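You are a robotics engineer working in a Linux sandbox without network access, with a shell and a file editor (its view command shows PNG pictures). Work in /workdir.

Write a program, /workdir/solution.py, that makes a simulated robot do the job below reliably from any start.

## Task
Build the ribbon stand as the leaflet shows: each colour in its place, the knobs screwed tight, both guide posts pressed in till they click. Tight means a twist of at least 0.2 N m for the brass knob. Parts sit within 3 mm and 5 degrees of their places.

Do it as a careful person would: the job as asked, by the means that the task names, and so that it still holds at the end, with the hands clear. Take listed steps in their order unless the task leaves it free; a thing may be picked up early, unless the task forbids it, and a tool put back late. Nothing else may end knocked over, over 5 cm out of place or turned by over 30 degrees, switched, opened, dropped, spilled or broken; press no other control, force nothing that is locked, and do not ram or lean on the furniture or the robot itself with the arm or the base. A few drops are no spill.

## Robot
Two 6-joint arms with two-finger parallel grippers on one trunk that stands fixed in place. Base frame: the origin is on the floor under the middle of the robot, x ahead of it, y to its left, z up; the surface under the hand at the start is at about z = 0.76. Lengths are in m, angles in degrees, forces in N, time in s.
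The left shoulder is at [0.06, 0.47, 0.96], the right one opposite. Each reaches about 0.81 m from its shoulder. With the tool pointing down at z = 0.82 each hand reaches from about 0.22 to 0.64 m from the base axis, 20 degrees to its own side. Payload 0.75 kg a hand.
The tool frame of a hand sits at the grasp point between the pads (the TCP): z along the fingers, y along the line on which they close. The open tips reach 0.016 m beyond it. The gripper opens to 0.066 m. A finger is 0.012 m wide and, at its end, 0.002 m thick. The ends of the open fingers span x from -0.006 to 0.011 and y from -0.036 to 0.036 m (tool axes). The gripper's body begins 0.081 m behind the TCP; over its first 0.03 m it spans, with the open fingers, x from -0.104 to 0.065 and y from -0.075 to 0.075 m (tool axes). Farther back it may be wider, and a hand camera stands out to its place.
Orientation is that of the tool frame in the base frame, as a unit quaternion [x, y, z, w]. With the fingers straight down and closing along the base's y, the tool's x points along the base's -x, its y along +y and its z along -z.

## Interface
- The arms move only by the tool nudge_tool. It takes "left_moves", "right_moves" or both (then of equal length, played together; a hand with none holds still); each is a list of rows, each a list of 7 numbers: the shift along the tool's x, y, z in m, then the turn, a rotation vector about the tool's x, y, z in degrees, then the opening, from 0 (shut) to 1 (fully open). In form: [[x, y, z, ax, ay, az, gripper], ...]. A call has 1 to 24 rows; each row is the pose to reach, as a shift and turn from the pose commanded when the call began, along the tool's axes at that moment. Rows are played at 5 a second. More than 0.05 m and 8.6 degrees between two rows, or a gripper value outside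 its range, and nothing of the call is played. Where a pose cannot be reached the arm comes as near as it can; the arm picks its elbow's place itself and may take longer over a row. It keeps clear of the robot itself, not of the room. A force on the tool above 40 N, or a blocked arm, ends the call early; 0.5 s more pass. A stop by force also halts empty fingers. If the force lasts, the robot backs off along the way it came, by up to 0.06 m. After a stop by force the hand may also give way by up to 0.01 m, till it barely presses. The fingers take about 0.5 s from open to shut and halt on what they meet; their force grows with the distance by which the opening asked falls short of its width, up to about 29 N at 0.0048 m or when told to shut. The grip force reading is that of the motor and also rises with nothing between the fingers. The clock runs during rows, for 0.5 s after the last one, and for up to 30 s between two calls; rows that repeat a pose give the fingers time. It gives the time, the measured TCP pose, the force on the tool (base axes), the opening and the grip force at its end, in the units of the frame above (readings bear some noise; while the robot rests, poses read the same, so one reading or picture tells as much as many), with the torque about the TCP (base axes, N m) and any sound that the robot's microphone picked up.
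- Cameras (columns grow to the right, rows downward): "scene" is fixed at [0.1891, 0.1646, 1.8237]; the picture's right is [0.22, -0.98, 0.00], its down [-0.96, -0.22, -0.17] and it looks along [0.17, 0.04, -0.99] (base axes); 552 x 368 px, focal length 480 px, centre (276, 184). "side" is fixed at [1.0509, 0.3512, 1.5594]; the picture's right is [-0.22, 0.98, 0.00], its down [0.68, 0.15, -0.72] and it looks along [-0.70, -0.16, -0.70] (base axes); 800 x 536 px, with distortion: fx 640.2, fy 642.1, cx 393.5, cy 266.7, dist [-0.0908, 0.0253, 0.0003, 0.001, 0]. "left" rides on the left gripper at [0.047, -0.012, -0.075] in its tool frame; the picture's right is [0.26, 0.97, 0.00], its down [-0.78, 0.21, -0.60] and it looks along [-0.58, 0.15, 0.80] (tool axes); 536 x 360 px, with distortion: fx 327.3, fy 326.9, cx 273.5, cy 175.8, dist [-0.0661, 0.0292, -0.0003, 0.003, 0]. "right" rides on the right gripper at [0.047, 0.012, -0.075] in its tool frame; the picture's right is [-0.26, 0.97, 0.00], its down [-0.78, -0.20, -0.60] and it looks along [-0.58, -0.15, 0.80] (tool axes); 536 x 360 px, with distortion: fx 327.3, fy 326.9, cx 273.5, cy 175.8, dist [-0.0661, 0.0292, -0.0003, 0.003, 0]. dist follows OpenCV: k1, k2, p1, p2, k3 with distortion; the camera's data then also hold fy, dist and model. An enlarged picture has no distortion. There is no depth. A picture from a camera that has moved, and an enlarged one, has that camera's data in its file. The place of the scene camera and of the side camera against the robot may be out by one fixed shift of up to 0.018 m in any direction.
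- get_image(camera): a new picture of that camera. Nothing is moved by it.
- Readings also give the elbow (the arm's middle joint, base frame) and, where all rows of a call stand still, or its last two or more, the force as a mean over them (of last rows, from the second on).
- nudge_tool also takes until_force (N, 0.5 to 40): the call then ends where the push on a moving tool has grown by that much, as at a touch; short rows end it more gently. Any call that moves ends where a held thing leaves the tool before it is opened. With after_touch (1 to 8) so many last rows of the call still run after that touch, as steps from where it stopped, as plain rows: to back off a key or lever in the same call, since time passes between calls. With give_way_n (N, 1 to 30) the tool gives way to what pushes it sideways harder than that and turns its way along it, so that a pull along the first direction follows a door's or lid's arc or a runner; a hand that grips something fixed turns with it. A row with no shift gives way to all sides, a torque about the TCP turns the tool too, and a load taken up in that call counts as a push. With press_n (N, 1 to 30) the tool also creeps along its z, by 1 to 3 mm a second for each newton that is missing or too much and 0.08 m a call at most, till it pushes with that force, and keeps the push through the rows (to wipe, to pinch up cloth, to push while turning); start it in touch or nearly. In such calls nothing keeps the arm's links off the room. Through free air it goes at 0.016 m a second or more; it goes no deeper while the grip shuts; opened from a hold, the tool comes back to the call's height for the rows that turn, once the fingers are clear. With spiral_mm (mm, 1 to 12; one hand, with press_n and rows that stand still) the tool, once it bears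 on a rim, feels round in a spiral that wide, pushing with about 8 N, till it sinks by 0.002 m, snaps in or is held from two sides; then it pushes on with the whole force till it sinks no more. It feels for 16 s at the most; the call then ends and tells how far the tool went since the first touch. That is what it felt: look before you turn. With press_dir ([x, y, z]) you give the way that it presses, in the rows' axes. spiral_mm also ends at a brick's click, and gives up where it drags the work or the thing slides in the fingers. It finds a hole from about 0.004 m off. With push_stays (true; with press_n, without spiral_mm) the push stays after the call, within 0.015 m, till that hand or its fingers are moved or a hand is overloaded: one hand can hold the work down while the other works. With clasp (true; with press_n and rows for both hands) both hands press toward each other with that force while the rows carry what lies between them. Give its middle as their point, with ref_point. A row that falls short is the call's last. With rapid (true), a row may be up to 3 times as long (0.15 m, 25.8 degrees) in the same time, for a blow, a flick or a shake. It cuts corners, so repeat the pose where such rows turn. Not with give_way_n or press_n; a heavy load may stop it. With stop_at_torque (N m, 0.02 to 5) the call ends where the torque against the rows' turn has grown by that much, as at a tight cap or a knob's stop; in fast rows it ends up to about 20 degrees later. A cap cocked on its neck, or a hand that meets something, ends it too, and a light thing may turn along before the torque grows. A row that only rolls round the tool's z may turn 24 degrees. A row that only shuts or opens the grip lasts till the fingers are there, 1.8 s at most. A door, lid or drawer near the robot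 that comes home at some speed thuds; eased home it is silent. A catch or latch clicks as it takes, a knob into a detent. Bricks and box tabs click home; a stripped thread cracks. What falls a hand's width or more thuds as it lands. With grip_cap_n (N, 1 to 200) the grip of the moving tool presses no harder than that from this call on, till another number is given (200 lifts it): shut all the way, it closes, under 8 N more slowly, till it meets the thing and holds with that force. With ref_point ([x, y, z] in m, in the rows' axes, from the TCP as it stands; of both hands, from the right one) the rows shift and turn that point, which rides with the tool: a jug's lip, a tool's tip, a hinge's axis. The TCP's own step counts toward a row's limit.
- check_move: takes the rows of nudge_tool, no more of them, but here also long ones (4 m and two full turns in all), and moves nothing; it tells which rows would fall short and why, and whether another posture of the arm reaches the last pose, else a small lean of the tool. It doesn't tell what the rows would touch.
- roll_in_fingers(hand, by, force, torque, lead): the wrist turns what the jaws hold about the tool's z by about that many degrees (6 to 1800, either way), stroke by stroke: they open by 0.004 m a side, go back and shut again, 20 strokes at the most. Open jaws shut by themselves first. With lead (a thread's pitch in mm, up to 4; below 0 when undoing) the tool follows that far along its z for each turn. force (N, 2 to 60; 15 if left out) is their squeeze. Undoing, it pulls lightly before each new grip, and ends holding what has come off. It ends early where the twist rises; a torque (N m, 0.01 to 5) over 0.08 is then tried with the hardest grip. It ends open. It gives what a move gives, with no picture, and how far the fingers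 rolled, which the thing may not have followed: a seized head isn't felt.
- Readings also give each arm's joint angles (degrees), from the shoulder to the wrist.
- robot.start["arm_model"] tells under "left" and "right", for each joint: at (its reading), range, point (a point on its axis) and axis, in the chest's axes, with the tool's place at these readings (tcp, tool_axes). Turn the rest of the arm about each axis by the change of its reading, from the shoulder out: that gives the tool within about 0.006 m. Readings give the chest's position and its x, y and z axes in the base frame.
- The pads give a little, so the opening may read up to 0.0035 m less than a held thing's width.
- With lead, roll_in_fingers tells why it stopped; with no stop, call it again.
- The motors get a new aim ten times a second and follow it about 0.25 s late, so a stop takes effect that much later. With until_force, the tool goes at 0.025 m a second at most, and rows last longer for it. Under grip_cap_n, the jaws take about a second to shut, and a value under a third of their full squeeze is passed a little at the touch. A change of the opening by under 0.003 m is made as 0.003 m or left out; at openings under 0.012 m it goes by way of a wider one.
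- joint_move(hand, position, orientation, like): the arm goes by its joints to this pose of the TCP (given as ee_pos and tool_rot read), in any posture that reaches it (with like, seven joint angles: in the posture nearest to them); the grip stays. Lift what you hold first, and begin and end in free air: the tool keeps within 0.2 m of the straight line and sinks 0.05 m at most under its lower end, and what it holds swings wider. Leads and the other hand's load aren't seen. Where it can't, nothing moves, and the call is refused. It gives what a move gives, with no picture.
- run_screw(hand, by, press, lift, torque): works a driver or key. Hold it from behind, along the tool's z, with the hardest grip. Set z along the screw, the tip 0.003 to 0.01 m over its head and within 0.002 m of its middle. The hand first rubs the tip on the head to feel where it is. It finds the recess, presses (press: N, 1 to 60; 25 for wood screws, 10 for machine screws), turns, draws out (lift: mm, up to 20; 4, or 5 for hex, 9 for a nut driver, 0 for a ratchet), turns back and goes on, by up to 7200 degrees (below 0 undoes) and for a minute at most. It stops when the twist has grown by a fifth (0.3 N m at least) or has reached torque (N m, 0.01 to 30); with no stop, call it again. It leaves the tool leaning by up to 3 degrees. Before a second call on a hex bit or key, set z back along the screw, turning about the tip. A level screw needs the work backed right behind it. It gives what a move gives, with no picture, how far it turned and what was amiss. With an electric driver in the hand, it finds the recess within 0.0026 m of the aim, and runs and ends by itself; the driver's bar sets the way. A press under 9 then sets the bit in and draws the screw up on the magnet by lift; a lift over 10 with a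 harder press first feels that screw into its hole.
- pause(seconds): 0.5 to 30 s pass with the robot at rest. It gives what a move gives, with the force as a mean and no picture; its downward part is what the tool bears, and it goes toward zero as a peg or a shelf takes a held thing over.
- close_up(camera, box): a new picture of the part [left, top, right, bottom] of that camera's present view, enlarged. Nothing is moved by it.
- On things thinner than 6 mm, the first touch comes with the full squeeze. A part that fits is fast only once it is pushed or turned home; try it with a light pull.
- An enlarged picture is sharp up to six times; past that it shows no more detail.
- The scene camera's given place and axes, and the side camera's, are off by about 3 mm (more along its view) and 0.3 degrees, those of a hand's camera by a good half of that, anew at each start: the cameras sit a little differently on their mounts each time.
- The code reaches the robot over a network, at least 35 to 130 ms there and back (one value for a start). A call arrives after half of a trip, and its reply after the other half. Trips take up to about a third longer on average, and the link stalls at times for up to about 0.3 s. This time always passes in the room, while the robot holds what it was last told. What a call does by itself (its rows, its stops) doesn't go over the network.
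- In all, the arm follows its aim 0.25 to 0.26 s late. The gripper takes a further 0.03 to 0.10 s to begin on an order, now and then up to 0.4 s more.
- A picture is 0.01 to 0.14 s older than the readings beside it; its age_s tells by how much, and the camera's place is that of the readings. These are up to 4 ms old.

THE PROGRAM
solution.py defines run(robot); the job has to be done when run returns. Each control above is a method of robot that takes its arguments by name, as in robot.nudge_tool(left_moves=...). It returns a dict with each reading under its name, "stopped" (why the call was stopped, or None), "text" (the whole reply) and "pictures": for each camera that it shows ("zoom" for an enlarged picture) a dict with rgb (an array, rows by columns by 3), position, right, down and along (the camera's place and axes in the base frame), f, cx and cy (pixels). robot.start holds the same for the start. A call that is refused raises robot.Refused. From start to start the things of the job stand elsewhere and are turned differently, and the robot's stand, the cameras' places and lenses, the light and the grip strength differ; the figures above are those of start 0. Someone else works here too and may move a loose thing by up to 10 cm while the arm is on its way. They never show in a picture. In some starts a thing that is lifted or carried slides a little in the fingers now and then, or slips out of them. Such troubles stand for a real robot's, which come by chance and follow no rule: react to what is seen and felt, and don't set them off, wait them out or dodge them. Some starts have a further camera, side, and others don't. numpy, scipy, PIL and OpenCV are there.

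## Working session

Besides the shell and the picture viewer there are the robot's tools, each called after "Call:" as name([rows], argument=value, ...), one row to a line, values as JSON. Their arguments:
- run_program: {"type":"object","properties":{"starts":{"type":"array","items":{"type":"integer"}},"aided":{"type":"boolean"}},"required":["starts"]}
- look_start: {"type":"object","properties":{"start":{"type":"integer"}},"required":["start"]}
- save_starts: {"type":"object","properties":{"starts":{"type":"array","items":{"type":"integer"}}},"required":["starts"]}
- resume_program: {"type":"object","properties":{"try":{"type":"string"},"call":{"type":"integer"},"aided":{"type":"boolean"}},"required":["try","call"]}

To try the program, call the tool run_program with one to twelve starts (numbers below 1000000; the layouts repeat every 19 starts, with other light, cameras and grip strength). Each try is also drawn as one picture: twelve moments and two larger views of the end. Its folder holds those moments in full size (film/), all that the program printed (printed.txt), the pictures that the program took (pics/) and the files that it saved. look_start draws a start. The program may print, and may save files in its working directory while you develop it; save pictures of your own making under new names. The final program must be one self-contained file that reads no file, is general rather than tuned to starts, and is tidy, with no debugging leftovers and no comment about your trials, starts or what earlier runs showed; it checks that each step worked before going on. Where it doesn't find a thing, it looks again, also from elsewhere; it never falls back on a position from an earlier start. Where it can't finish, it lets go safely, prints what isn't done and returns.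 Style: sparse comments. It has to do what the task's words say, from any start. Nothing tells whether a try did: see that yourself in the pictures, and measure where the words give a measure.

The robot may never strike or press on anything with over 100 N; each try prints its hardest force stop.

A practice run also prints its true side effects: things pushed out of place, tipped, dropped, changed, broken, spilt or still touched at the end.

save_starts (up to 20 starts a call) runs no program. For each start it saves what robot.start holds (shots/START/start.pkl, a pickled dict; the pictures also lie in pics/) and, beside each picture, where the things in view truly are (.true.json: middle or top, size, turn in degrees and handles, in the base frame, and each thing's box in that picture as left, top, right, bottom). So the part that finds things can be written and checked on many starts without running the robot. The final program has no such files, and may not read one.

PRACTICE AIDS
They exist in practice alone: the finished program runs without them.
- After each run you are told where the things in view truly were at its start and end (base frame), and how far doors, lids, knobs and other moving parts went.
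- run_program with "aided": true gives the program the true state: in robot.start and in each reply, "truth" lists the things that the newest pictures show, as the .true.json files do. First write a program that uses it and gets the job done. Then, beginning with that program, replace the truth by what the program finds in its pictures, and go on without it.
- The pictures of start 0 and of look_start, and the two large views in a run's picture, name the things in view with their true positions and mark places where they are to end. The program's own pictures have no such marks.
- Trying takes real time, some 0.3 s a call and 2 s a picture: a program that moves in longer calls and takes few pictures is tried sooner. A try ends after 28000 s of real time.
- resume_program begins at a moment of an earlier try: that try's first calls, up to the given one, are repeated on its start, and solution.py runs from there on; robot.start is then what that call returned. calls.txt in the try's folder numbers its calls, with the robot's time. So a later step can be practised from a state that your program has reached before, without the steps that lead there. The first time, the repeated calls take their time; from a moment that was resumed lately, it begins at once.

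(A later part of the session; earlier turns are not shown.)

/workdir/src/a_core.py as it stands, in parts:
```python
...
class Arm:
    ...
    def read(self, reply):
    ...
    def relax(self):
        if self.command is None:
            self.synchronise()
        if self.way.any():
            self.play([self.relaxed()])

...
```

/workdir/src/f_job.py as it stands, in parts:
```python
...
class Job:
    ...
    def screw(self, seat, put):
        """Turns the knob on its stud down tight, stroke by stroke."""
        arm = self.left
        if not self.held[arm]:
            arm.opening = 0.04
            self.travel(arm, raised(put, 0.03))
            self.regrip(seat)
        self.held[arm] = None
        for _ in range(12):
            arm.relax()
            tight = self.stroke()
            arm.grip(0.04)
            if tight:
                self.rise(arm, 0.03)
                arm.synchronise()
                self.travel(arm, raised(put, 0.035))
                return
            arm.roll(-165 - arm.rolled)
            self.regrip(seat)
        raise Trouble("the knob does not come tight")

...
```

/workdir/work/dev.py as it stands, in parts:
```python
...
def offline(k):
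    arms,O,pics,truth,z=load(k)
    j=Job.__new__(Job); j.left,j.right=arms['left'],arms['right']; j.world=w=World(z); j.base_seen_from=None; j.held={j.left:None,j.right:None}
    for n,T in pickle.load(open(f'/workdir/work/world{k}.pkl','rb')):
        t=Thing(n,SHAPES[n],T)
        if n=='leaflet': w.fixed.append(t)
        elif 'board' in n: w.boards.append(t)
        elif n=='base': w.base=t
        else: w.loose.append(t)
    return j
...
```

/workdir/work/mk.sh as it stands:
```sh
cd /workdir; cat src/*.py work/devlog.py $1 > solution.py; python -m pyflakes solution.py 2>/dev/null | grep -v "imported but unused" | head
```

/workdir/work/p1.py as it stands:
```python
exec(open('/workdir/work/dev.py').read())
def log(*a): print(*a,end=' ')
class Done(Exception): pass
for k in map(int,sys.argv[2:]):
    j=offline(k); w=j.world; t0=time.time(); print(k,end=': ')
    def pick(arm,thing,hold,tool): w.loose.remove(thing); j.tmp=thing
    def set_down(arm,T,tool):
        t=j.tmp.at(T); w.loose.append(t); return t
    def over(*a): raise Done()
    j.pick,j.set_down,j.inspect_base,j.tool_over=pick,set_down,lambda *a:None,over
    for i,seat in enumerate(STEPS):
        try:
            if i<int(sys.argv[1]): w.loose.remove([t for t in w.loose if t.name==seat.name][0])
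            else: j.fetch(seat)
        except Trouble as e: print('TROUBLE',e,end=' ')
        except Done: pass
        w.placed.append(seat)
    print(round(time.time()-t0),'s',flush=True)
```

```bash
cd /workdir; sed -i 's/for _ in range(12):\n            arm.relax/XX/' src/f_job.py; python - <<'EOF'
s=open('/workdir/src/f_job.py').read()
s=s.replace("        for _ in range(12):\n            arm.relax()","        for _ in range(16):\n            arm.relax()")
open('/workdir/src/f_job.py','w').write(s)
s=open('/workdir/work/dev.py').read()
s=s.replace("j.held={j.left:None,j.right:None}","j.held={j.left:None,j.right:None}; j.arms=(j.left,j.right); j.holds={}; j.fallen=set(); j.missed=[]; j.failed=[]")
open('/workdir/work/dev.py','w').write(s)
s=open('/workdir/work/p1.py').read()
s=s.replace("j.tmp=thing","j.tmp=thing; return True").replace("j.pick,j.set_down,j.inspect_base,j.tool_over=pick,set_down,lambda *a:None,over","j.pick,j.set_down,j.inspect_base,j.hand_over=pick,set_down,lambda *a:None,over")
open('/workdir/work/p1.py','w').write(s)
EOF
sh work/mk.sh; export OMP_NUM_THREADS=1; (python work/p1.py 0 0 1 2 3 4 5 6 7 8 9 > work/c0.txt 2>&1 &  python work/p1.py 0 10 11 12 13 14 15 16 17 18 > work/c1.txt 2>&1; wait); cat work/c0.txt work/c1.txt | sed -E 's/ +/ /g; s/plan 0 0\.[0-9] //g; s/plan None [0-9]+ //g; s/plan /p/g' | cut -c1-330
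```

```text
0: p0 1.7 p0 1.7 p10 2.3 p-10 0.5 p-30 4.0 p-10 0.5 p-10 1.1 relay right 0 0.0 [320. 15. 759.17] [0. 0. 1.] relay right 0 0.0 [320. 15. 759.17] [0. 0. 1.] relay right 0 0.0 [320. 15. 759.17] [0. 0. 1.] relay left 0 0.0 [320. 15. 759.17] [0. 0. 1.] relay left 0 0.0 [320. 15. 759.17] [0. 0. 1.] relay left 0 0.0 [320. 15. 759.17] [
1: p0 1.8 p0 1.7 p10 2.1 p-30 4.0 relay right -20 2.1 [395. 75. 762.94] [0. 0. 1.] relay right 15 1.4 [380. 60. 762.94] [0. 0. 1.] relay right -15 3.1 [380. 60. 762.94] [0. 0. 1.] relay right 15 1.5 [380. 60. 762.94] [0. 0. 1.] handover -90 0.3 handover 90 0.3 8 s
2: p0 1.7 p0 1.7 p0 1.7 p20 2.1 handover -90 0.8 handover -90 0.3 5 s
3: p0 1.7 p0 1.7 p10 1.9 p-30 5.1 p10 1.5 relay right -15 1.2 [275. -0. 759.64] [0. 0. 1.] relay right 0 0.0 [275. -0. 759.64] [0. 0. 1.] relay right 0 0.0 [275. -0. 759.64] [0. 0. 1.] handover 90 0.5 handover 90 0.4 8 s
4: p0 1.7 p0 1.7 p0 1.7 p10 1.6 relay right 0 0.0 [320. -0. 766.82] [0. 0. 1.] relay right 0 0.0 [320. -0. 766.82] [0. 0. 1.] handover -90 0.0 handover -90 0.6 7 s
5: p0 1.7 p10 2.0 p0 1.7 p20 2.7 p-10 0.8 relay right 0 0.0 [305. 15. 757.95] [0. 0. 1.] relay right 0 0.0 [305. 15. 757.95] [0. 0. 1.] relay right 0 0.0 [305. 15. 757.95] [0. 0. 1.] handover -90 0.6 relay right -45 8.2 [385.01 -65.01 773.95] [-0.71 0.71 0. ] handover -90 0.0 13 s
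6: p0 1.7 p0 1.7 p0 2.0 p-10 1.1 relay right -30 4.8 [290. 75. 758.21] [0. 0. 1.] relay right 0 0.0 [305. -0. 766.21] [0. 0. 1.] relay right 0 0.0 [305. -0. 766.21] [0. 0. 1.] handover -90 0.6 handover -90 0.3 8 s
7: p0 1.7 p0 1.7 p0 2.0 p10 0.5 p-30 3.9 p-10 1.3 relay right 0 0.0 [305. -45. 767.53] [0. 0. 1.] relay right 0 0.0 [305. -45. 767.53] [0. 0. 1.] relay right 0 0.0 [305. -45. 767.53] [0. 0. 1.] handover 90 0.4 handover 90 0.7 9 s
8: p0 1.7 p0 1.7 p0 1.7 relay right -15 1.3 [290. 15. 765.56] [0. 0. 1.] relay right 0 0.0 [290. 15. 765.56] [0. 0. 1.] relay right 0 0.0 [290. 15. 765.56] [0. 0. 1.] relay left 90 4.4 [291.7 45. 773.56] [1. 0. 0.] handover -90 0.1 handover -105 5.4 9 s
9: p0 1.7 p0 1.7 p0 1.7 p-10 0.6 p-30 4.1 p10 1.4 p-20 2.0 relay right 0 0.0 [335. 15. 757.21] [0. 0. 1.] relay right 0 0.0 [335. 15. 757.21] [0. 0. 1.] relay right 0 0.0 [335. 15. 757.21] [0. 0. 1.] handover -105 3.4 handover -90 0.0 8 s
10: p0 1.7 p0 1.7 p0 1.7 p-10 0.7 p-10 1.0 relay right 0 0.0 [305. -0. 765.84] [0. 0. 1.] relay right 0 0.4 [305. -0. 765.84] [0. 0. 1.] relay right 0 0.2 [305. -0. 765.84] [0. 0. 1.] handover -90 0.4 handover 90 0.4 9 s
11: p0 1.7 p0 1.7 p0 2.1 relay right 10 0.6 [350. -15. 766.94] [0. 0. 1.] p10 0.4 p10 1.0 relay right 0 0.0 [320. -0. 766.94] [0. 0. 1.] relay right 0 0.1 [320. -0. 766.94] [0. 0. 1.] handover -90 0.4 handover -90 5.0 9 s
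12: p0 1.7 p0 1.8 p0 2.0 p20 5.3 relay right 0 0.0 [305. -0. 764.41] [0. 0. 1.] relay right 0 0.0 [305. -0. 764.41] [0. 0. 1.] relay right 0 0.0 [305. -0. 764.41] [0. 0. 1.] handover -90 0.4 handover -90 0.3 8 s
13: p10 2.3 p0 1.7 p0 1.7 p10 0.4 relay left 15 2.8 [365. 30. 768.18] [0. 0. 1.] relay right -15 1.6 [365. 30. 768.18] [0. 0. 1.] relay left 90 6.4 [380. -28.3 776.18] [0. 1. 0.] handover -90 0.8 relay right -75 3.3 [400.01 -35.01 776.18] [-0.71 0.71 0. ] handover -90 0.8 15 s
14: p0 1.7 p0 1.7 p0 1.7 p10 0.6 p-20 1.6 p-10 1.0 relay right 0 0.0 [275. 45. 758.76] [0. 0. 1.] relay right 0 0.0 [275. 45. 758.76] [0. 0. 1.] relay right 0 0.0 [275. 45. 758.76] [0. 0. 1.] handover -90 4.3 handover 90 1.4 9 s
15: p0 1.7 p0 2.1 p0 1.7 p30 3.9 p10 0.4 relay right 0 0.1 [365. 30. 769.05] [0. 0. 1.] handover 90 0.2 handover -90 4.5 6 s
16: p0 1.7 p0 1.7 p10 2.2 handover -90 2.7 handover 90 1.1 5 s
17: p0 1.7 p0 1.7 p10 2.7 p20 2.6 p10 0.8 relay right 0 0.0 [275. 45. 755.] [0. 0. 1.] relay right 0 0.1 [275. 45. 755.] [0. 0. 1.] handover 90 2.1 handover 90 0.3 7 s
18: p0 1.7 p0 1.7 p0 1.7 p-20 2.0 p10 1.0 relay right 0 0.0 [320. -0. 765.19] [0. 0. 1.] relay right 0 0.0 [320. -0. 765.19] [0. 0. 1.] relay right 0 0.3 [320. -0. 765.19] [0. 0. 1.] handover -90 0.2 handover 90 3.6 8 s
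```

```bash
cd /workdir && ls && wc -l src/*.py work/devlog.py && cat work/mk.sh && cat src/a_core.py
```

```text
pics
runs
shots
solution.py
src
start0
work
  520 src/a_core.py
  130 src/b_calib.py
  200 src/c_model.py
  184 src/d_find.py
  138 src/e_plan.py
  671 src/f_job.py
   84 work/devlog.py
 1927 total
cd /workdir; cat src/*.py work/devlog.py $1 > solution.py; python -m pyflakes solution.py 2>/dev/null | grep -v "imported but unused" | head
"""Builds the ribbon stand: spacer rings, wide reels, narrow reels, top bar, knobs, guide posts."""
import functools
import itertools

import cv2
import numpy as np
from scipy.spatial import ConvexHull, cKDTree

TABLE = 0.76
WORK_AREA = (0.2, 0.74, -0.38, 0.94)
UP = np.array([0.0, 0.0, 1.0])
SHOULDER_JOINT = 1
FINGER = ((17, (-2, 11), 4), (-35, (-26, 22), 22), (-50, (-28, 30), 30))


class Trouble(Exception):
    """A step that did not work."""


# ---------------------------------------------------------------- geometry

def unit(v):
    v = np.asarray(v, float)
    return v / np.maximum(np.linalg.norm(v, axis=-1, keepdims=True), 1e-12)


def rot(vector):
    return cv2.Rodrigues(np.asarray(vector, float))[0]


def rotvec(R):
    axis = np.array([R[2, 1] - R[1, 2], R[0, 2] - R[2, 0], R[1, 0] - R[0, 1]]) / 2
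    sin, cos = np.linalg.norm(axis), (np.trace(R) - 1) / 2
    if cos < -0.99:
        return cv2.Rodrigues(np.ascontiguousarray(R))[0].ravel()
    return axis * (np.arctan2(sin, cos) / max(sin, 1e-12))


def turn(axis, degrees):
    return rot(unit(axis) * np.radians(degrees))


def angle(a, b):
    return float(np.degrees(np.arccos(np.clip(unit(a) @ unit(b), -1, 1))))


def swing(a, b):
    """The shortest rotation that takes direction a to b."""
    axis = np.cross(a, b)
    if np.linalg.norm(axis) < 1e-9:
        axis = np.cross(a, [0.3, 0.5, 0.8])
    return turn(axis, angle(a, b))


def heading(degrees):
    return np.array([np.cos(np.radians(degrees)), np.sin(np.radians(degrees)), 0.0])


def bearing(v):
    return float(np.degrees(np.arctan2(v[1], v[0])))


def wrap(degrees, period=360):
    return (degrees + period / 2) % period - period / 2


def pose(R=None, p=(0, 0, 0)):
    T = np.eye(4)
    T[:3, :3] = np.eye(3) if R is None else R
    T[:3, 3] = p
    return T


def inverse(T):
    return pose(T[:3, :3].T, -T[:3, :3].T @ T[:3, 3])


def apply(T, points):
    return np.asarray(points, float) @ T[:3, :3].T + T[:3, 3]


def shifted(T, shift):
    return pose(T[:3, :3], T[:3, 3] + shift)


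def raised(T, height):
    return shifted(T, UP * height)


def blend(A, B, s):
    R = rot(s * rotvec(B[:3, :3] @ A[:3, :3].T)) @ A[:3, :3]
    return pose(R, A[:3, 3] + s * (B[:3, 3] - A[:3, 3]))


def gap(A, B):
    return np.linalg.norm(A[:3, 3] - B[:3, 3]), np.degrees(np.linalg.norm(rotvec(B[:3, :3] @ A[:3, :3].T)))


def squared(R):
    u, _, vt = np.linalg.svd(np.asarray(R, float))
    return u @ vt


def hand_rotation(yaw, lean=0.0, towards=None):
    """Fingers down, the camera looking along yaw, then the fingertips swung towards a bearing."""
    towards = yaw if towards is None else towards
    return turn(heading(towards - 90), lean) @ turn(UP, yaw) @ np.diag([-1.0, 1.0, -1.0])


# ---------------------------------------------------------------- pictures

class Picture:
    """A picture with its camera; T is the camera's pose, with axes right, down and along."""

    def __init__(self, data):
        self.rgb = np.ascontiguousarray(data["rgb"])
        self.given = pose(squared(np.array([data["right"], data["down"], data["along"]]).T), data["position"])
        self.T = self.given
        self.f = float(data["f"])
        self.centre = np.array([data["cx"], data["cy"]], float) - 0.5
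        self.arm = self.joints = self.opening = None
        self.other_hands = []

    def gain_against(self, other):
        """The factors that give this picture the exposure and colour cast of another one."""
        pixels = np.stack(np.meshgrid(*(np.linspace(3, n - 4, 60) for n in self.size)), -1)
        there = other.project(self.on_level(pixels, TABLE))
        both = other.shows(there) & (self.sample(pixels, self.hidden) == 0) & (other.sample(there, other.hidden) == 0)
        return np.median(((other.sample(there) + 1.0) / (self.sample(pixels) + 1.0))[both], 0) if both.any() else 1

    def smooth(self):
        return cv2.GaussianBlur(self.rgb.astype(np.float32), (0, 0), 0.7)

    def fingers(self, margin):
        """The corners of each finger in view."""
        hands = [(self.arm.forward(self.joints + self.arm.offset), self.opening)] if self.arm else []
        return [apply(tool, np.array([(x, side * (500 * opening + y), z) for z, xs, outer in FINGER
                                      for x in xs for y in (-margin, outer)]) / 1000)
                for tool, opening in hands + self.other_hands for side in (-1, 1)]

    def hidden(self):
        """The pixels that show the fingers, or nothing."""
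        mask = cv2.dilate(np.uint8(~self.rgb.any(-1)), np.ones((5, 5)))
        for corners in self.fingers(1.5):
            cv2.fillConvexPoly(mask, cv2.convexHull(self.project(corners).astype(np.int32)), 1)
        return mask * np.uint8(255)

    def finger_faces(self):
        return [ConvexHull(corners).equations for corners in self.fingers(0)]

    def screened(self, points):
        """Whether a finger lies between the eye and each point."""
        result = np.zeros(len(points), bool)
        for faces in self.finger_faces:
            start, end = (ends @ faces[:, :3].T + faces[:, 3] for ends in (points, self.eye))
            share = start / (start - end + 1e-12)
            result |= np.where(start > end, share, 0).max(1) < np.where(start > end, 1, share).min(1)
        return result

    @property
    def eye(self):
        return self.T[:3, 3]

    @property
    def size(self):
        return np.array(self.rgb.shape[1::-1])

    def project(self, points):
        local = (np.asarray(points, float) - self.eye) @ self.T[:3, :3]
        return self.f * local[..., :2] / np.maximum(local[..., 2:], 1e-4) + self.centre

    def local_rays(self, pixels):
        xy = (np.asarray(pixels, float) - self.centre) / self.f
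        return np.concatenate([xy, np.ones_like(xy[..., :1])], -1)

    def on_level(self, pixels, z):
        rays = self.local_rays(pixels) @ self.T[:3, :3].T
        return self.eye + rays * (z - self.eye[2]) / np.minimum(rays[..., 2:], -0.05)

    def shows(self, pixels, margin=0):
        return ((pixels >= margin) & (pixels <= self.size - 1 - margin)).all(-1)

    def sample(self, pixels, image=None):
        pixels = np.asarray(pixels, np.float32)
        return cv2.remap(self.rgb if image is None else image, pixels[..., 0], pixels[..., 1], cv2.INTER_LINEAR)


class Plan:
    """A picture redrawn as seen from straight above, true to scale at one height."""

    def __init__(self, picture, z, area, step):
        self.z, self.step = z, step
        self.origin = np.array([area[0], area[2]])
        x, y = np.meshgrid(np.arange(area[0], area[1], step), np.arange(area[2], area[3], step))
        self.points = np.stack([x, y, np.full_like(x, z)], -1)
        self.pixels = picture.project(self.points)
        self.rgb = picture.sample(self.pixels)
        self.valid = picture.shows(self.pixels) & self.rgb.any(-1)

    def place(self, pixels):
        xy = self.origin + self.step * np.asarray(pixels, float)
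        return np.concatenate([xy, np.full_like(xy[..., :1], self.z)], -1)


# ---------------------------------------------------------------- arms

class Arm:
    """One arm. Poses and joint angles are the true ones, that is the readings plus the calibration."""
    JOINTS = [0, 1, 3, 4, 5, 6]
    FULL = 0.066
    STIFFNESS = np.array([3, 4.6, 4, 0.6, 0.65, 0.17])  # N m a degree

    def __init__(self, robot, name):
        self.robot, self.name = robot, name
        model = robot.start["arm_model"][name]
        chest = np.array(robot.start["chest position"])
        self.points = np.array(model["point"])[self.JOINTS] + chest
        self.axes = unit(np.array(model["axis"])[self.JOINTS])
        self.at = np.array(model["at"])[self.JOINTS]
        self.limits = np.array(model["range"])[self.JOINTS]
        self.tool = pose(squared(np.array(model["tool_axes"]).T), np.array(model["tcp"]) + chest)
        self.shoulder = self.points[1]
        self.side = 1 if name == "left" else -1
        self.hand = np.sign(self.axes[5] @ self.tool[:3, 2])
        self.camera = pose(turn(UP, 90 - 15 * self.side) @ turn([1, 0, 0], -36.6), [0.0472, -0.0125 * self.side, -0.0754])
        self.offset, self.shift, self.mount = np.zeros(6), np.zeros(3), np.eye(4)
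        # How far each joint rests from its command after a move down and after a move up its scale.
        self.lag = np.array([[0.22, 2.2, 0.75, 0.3, 0.25, 0.3], [-0.22, 0.3, 0.05, -0.3, -0.25, -0.3]])
        self.command, self.way = None, np.zeros(6)
        self.opening = self.FULL
        self.sounds = ""
        self.read(robot.start)

    def chain(self, q):
        T, origins, axes = np.eye(4), [], []
        for point, axis, change in zip(self.points, self.axes, np.radians(q - self.at)):
            origins.append(T[:3, :3] @ point + T[:3, 3])
            axes.append(T[:3, :3] @ axis)
            R = rot(axis * change)
            T = T @ pose(R, point - R @ point)
        T = T @ self.tool
        return T, np.vstack([np.cross(axes, T[:3, 3] - origins).T, np.array(axes).T])

    def forward(self, q):
        return shifted(self.chain(q)[0], self.shift)

    def converge(self, T, q):
        for _ in range(40):
            now, jacobian = self.chain(q)
            error = np.r_[T[:3, 3] - now[:3, 3], rotvec(T[:3, :3] @ now[:3, :3].T)]
            if np.abs(error).max() < 1e-6:
                return q
            step = np.linalg.solve(jacobian.T @ jacobian + 1e-7 * np.eye(6), jacobian.T @ error)
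            q = q + np.degrees(step) * min(1, 0.4 / np.abs(step).max())
        return None

    def stretch(self, T):
        """The wrist's distance from the shoulder, as a share of the most that it can be."""
        wrist = apply(T @ inverse(self.tool), self.points[4])
        length = np.linalg.norm(np.diff(self.points[[1, 2, 4]], axis=0), axis=1).sum()
        return np.linalg.norm(wrist - self.shoulder) / length

    def solve(self, T, seed=None):
        """Joint angles for a pose, or None where it is out of reach."""
        if self.stretch(T) > 0.994:
            return None
        fresh = seed is None
        if fresh:
            way = bearing(T[:3, 3] - 0.2 * T[:3, 2] - self.shoulder)
            sense = np.sign(self.axes[0, 2])
            upright = swing(T[:3, 2], -UP) @ T[:3, :3]
            seed = np.array([sense * way, 10, 90, 0, 80 - 45 * T[:3, 2] @ heading(way),
                             sense * wrap(way - bearing(-upright[:, 0]))])
        q = self.converge(shifted(T, -self.shift), seed)
        if q is None:
            return None
        if fresh:
            q[5] = wrap(q[5])
        read = q - self.offset
        inside = (read > self.limits[:, 0] + 4).all() and (read < self.limits[:, 1] - 4).all()
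        return q if inside and q[2] > 20 else None

    def read(self, reply):
        x, y, z, w = unit(reply[self.name + "_tool_rot"])
        R = rot(unit([x, y, z]) * 2 * np.arctan2(np.linalg.norm([x, y, z]), w))
        rough = np.array(reply[self.name + "_joint angles"])[self.JOINTS]
        self.given = pose(R, reply[self.name + "_ee_pos"])
        jacobian = self.chain(rough)[1]
        now = self.chain(rough)[0]
        error = np.r_[self.given[:3, 3] - now[:3, 3], rotvec(R @ now[:3, :3].T)]
        weight = np.r_[[1e4] * 3, [1e3] * 3]
        rows = np.vstack([jacobian * weight[:, None], 500 * np.eye(6)])
        self.reading = rough + np.degrees(np.linalg.lstsq(rows, np.r_[error * weight, np.zeros(6)], rcond=None)[0])
        self.width = reply[self.name + "_width"]
        self.force = np.array(reply[self.name + "_contact_force"])
        self.sounds += str(reply.get("heard") or "")
        self.reply = reply
        return reply

    @property
    def q(self):
        return self.reading + self.offset

    @property
    def T(self):
        return self.forward(self.q)

    def wait(self, seconds=0.5):
        return self.read(self.robot.pause(seconds=seconds))

    def synchronise(self):
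        """Sets the command anew where the arm stands, after a call that has changed it by itself."""
        command = self.reading - self.lag.mean(0)
        T = self.chain(command)[0]
        vector = rotvec(T[:3, :3])
        half = np.linalg.norm(vector) / 2
        self.read(self.robot.joint_move(
            hand=self.name, position=T[:3, 3].tolist(), like=np.insert(command, 2, 0).tolist(),
            orientation=np.r_[unit(vector) * np.sin(half), np.cos(half)].tolist()))
        self.command, self.way = command, np.zeros(6)

    def play(self, commands):
        """Sends joint commands as rows, split where a step would be too long."""
        dense, last = [], self.command
        for command in commands:
            for count in itertools.count(int(np.abs(command - last).max() / 10) + 1):
                steps = np.linspace(last, command, count + 1)
                poses = [self.chain(q)[0] for q in steps]
                if (np.array([gap(A, B) for A, B in zip(poses, poses[1:])]) < [0.045, 8]).all():
                    break
            dense += list(steps[1:])
            last = command
        for first in range(0, len(dense), 24):
            part = dense[first:first + 24]
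            back = inverse(self.chain(self.command)[0])
            rows = [[*D[:3, 3], *np.degrees(rotvec(D[:3, :3])), self.opening / self.FULL]
                    for D in (back @ self.chain(command)[0] for command in part)]
            reply = self.read(self.robot.nudge_tool(**{self.name + "_moves": np.round(rows, 7).tolist()}))
            self.command = part[-1].copy()
            played(self)  #dev
            if reply["stopped"]:
                self.command = None
                raise Trouble("the %s arm was stopped: %s" % (self.name, reply["stopped"]))

    def follow(self, path, learn=True):
        """Goes through true joint angles, taking up each joint's friction ahead of its way."""
        if self.command is None:
            self.synchronise()
        here, commands = self.q, []
        ahead = self.command - self.reading
        travel = np.zeros(6)
        for q in path:
            step = q - here
            moving = np.abs(step) > 0.025
            travel = np.where(moving, np.where(step * travel > 0, travel, 0) + step, travel)
            ahead = np.where(moving, -np.where(step > 0, self.lag[1], self.lag[0]), ahead)
            commands.append(q - self.offset + ahead)
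            here = np.where(moving, q, here)
        self.way = np.where(travel != 0, np.sign(travel), self.way)
        self.play(commands + commands[-1:])
        if learn:
            for j in np.nonzero(np.abs(travel) > 0.6)[0]:
                side = int(travel[j] > 0)
                change = np.clip(self.reading[j] - self.command[j] - self.lag[side, j], -1, 1)
                self.lag[side, j] += 0.7 * change
                self.lag[1 - side, j] += 0.3 * change * (j == SHOULDER_JOINT)
                learned(self, j, side, travel[j])  #dev

    def trim(self, step):
        """Turns joints by small angles; one that turns back first crosses its slack."""
        moving = np.abs(step) > 0.03
        back = moving & (step * self.way <= 0)
        slack = -np.where(step > 0, self.lag[1], self.lag[0]) - (self.command - self.reading)
        command = self.relaxed(~moving & (np.arange(6) < 3)) + step * moving + 0.75 * slack * back
        self.way = np.where(moving, np.sign(step), self.way)
        self.play([command] * 2)

    def relaxed(self, joints=True):
        """The command with these joints in the middle of their slack, so that they do not creep on."""
        loaded = joints & (self.way != 0)
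        self.way[loaded] = 0
        return np.where(loaded, self.reading - self.lag.mean(0), self.command)

    def relax(self):
        if self.command is None:
            self.synchronise()
        if self.way.any():
            self.play([self.relaxed()])

    def slopes(self, point):
        """How far a point of the tool moves for a degree of each joint."""
        now, jacobian = self.chain(self.q)
        return np.radians(jacobian[:3] + np.cross(jacobian[3:].T, now[:3, :3] @ point).T)

    def arc(self, point):
        """The way that a point of the tool goes for each unit that the shoulder alone raises it."""
        slope = self.slopes(point)[:, SHOULDER_JOINT]
        return slope / slope[2]

    def settle(self, T, point, tolerance=0.00045, twist=2.0):
        """Trims the wrist, which steps finest, till the shoulder can lower a point to where a pose has it."""
        for attempt in range(12):
            now = self.T
            miss = apply(T, point) - apply(now, point)
            error = (miss - self.arc(point) * miss[2])[:2]
            askew = np.degrees(rotvec(T[:3, :3] @ now[:3, :3].T) @ now[:3, 2])
            ease = 1 + attempt / 9
            if np.linalg.norm(error) < tolerance * ease and abs(askew) < twist * ease:
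                break
            if np.linalg.norm(error) > 0.005:
                self.go(shifted(T, -self.arc(point) * miss[2]), learn=False)
                continue
            rows = np.vstack([self.slopes(point)[:2], 0.002 * now[:3, 2] @ self.chain(self.q)[1][3:], 5e-5 * np.eye(6)])
            wanted = np.r_[error * (np.abs(error) > tolerance / 3), 0.002 * askew, np.zeros(6)]
            step = np.linalg.lstsq(rows[:, 3:], wanted, rcond=None)[0]
            step[2] *= abs(step[2]) > 0.7 * twist
            self.trim(np.r_[0, 0, 0, step])
        log("    settled", attempt, 1000 * error, "above %.1f askew %.2f" % (-1000 * miss[2], askew))  #dev

    def sink(self, point, height):
        """Lowers a point by the shoulder alone, to a height or till it bears; returns how far it stays above."""
        j = SHOULDER_JOINT
        command = self.relaxed(np.arange(6) != j)
        command[j], self.way[j] = self.reading[j] - self.lag[1, j], 1
        for attempt in range(8):
            above = apply(self.T, point)[2] - height
            beyond = command[j] - self.reading[j] + self.lag[1, j]
            if above < 0.001 or (beyond > 0.5 and self.force[2] > 8) or beyond > 2:
                break
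            command[j] += np.clip(above / -self.slopes(point)[2, j], 0.25, 0.5 if attempt else 2.5)
            self.play([command.copy()] * 2)
        log("    sunk", attempt, "above %.1f beyond %.2f" % (1000 * above, beyond), self.force)  #dev
        return apply(self.T, point)[2] - height

    def land(self, T, point, beyond=0.0, **precision):
        """Lines a point up a little above where a pose has it, then lowers it there, or some way beyond."""
        self.go(shifted(T, 0.005 * self.arc(point)), 0.007)
        self.settle(T, point, **precision)
        return self.sink(point, apply(T, point)[2] - beyond) - beyond

    def push(self, point, force):
        """Presses a point of the tool straight down, ever harder, up to a force or till something snaps in."""
        self.sounds = ""
        for _ in range(14):
            torque = -np.degrees(self.slopes(point)[2])
            self.play([self.command + 3 * torque / self.STIFFNESS] * 2)
            log("    push", self.force, 1000 * apply(self.T, point), self.sounds)  #dev
            if self.clicked or self.force[2] > force:
                break
        self.way[:] = 1
        self.relax()

    @property
    def clicked(self):
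        return "snap" in self.sounds or "click" in self.sounds

    def carry(self, point, place, learn=True):
        """Takes a point of the tool to a place without turning the tool."""
        self.go(shifted(self.T, place - apply(self.T, point)), 0.01, learn)
        return apply(self.T, point) - place

    def line(self, T, step=0.02, start=None, seed=None):
        """Joint angles along the straight way to a pose, or None."""
        start, q = (self.T, self.q) if start is None else (start, seed)
        distance, degrees = gap(start, T)
        count = int(max(distance / step, degrees / 6)) + 1
        path = []
        for k in range(count):
            q = self.solve(blend(start, T, (k + 1) / count), q)
            if q is None:
                return None
            path.append(q)
        return path

    def go(self, T, step=0.02, learn=True):
        path = self.line(T, step)
        if path is None:
            raise Trouble("a pose is out of reach")
        self.follow(path, learn)

    def grip(self, opening):
        self.relax()
        self.opening = float(np.clip(opening, 0, self.FULL))
        self.play([self.command] * 3)

    @property
    def rolled(self):
        return self.reading[5] * self.hand

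    @property
    def twist(self):
        """The torque that resists a forward roll."""
        return -float(np.array(self.reply[self.name + "_ft_torque"]) @ self.T[:3, 2])

    def roll(self, degrees, step=23.5, **options):
        """Turns the last joint alone, about the tool's z; tells whether the torque stopped it."""
        turns = np.linspace(0, degrees, int(abs(degrees) / step) + 2)[1:]
        rows = [[0, 0, 0, 0, 0, float(a), self.opening / self.FULL] for a in turns]
        stopped = self.read(self.robot.nudge_tool(**{self.name + "_moves": rows}, **options))["stopped"]
        self.command[5] += degrees * self.hand
        self.way[5] = np.sign(degrees) * self.hand
        if stopped:
            self.command, self.way = self.reading.copy(), np.ones(6)
            if "torque" not in stopped:
                raise Trouble("the %s arm was stopped: %s" % (self.name, stopped))
        return bool(stopped)

    def camera_pose(self, picture):
        return self.forward(picture.joints + self.offset) @ self.camera @ self.mount

    def look(self):
        self.wait()
        width, height = self.robot.start["pictures"][self.name]["rgb"].shape[1::-1]
        picture = Picture(self.robot.close_up(camera=self.name, box=[0, 0, width, height])["pictures"]["zoom"])
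        picture.arm, picture.joints, picture.opening = self, self.reading, self.width
        picture.T = self.camera_pose(picture)
        return picture
```

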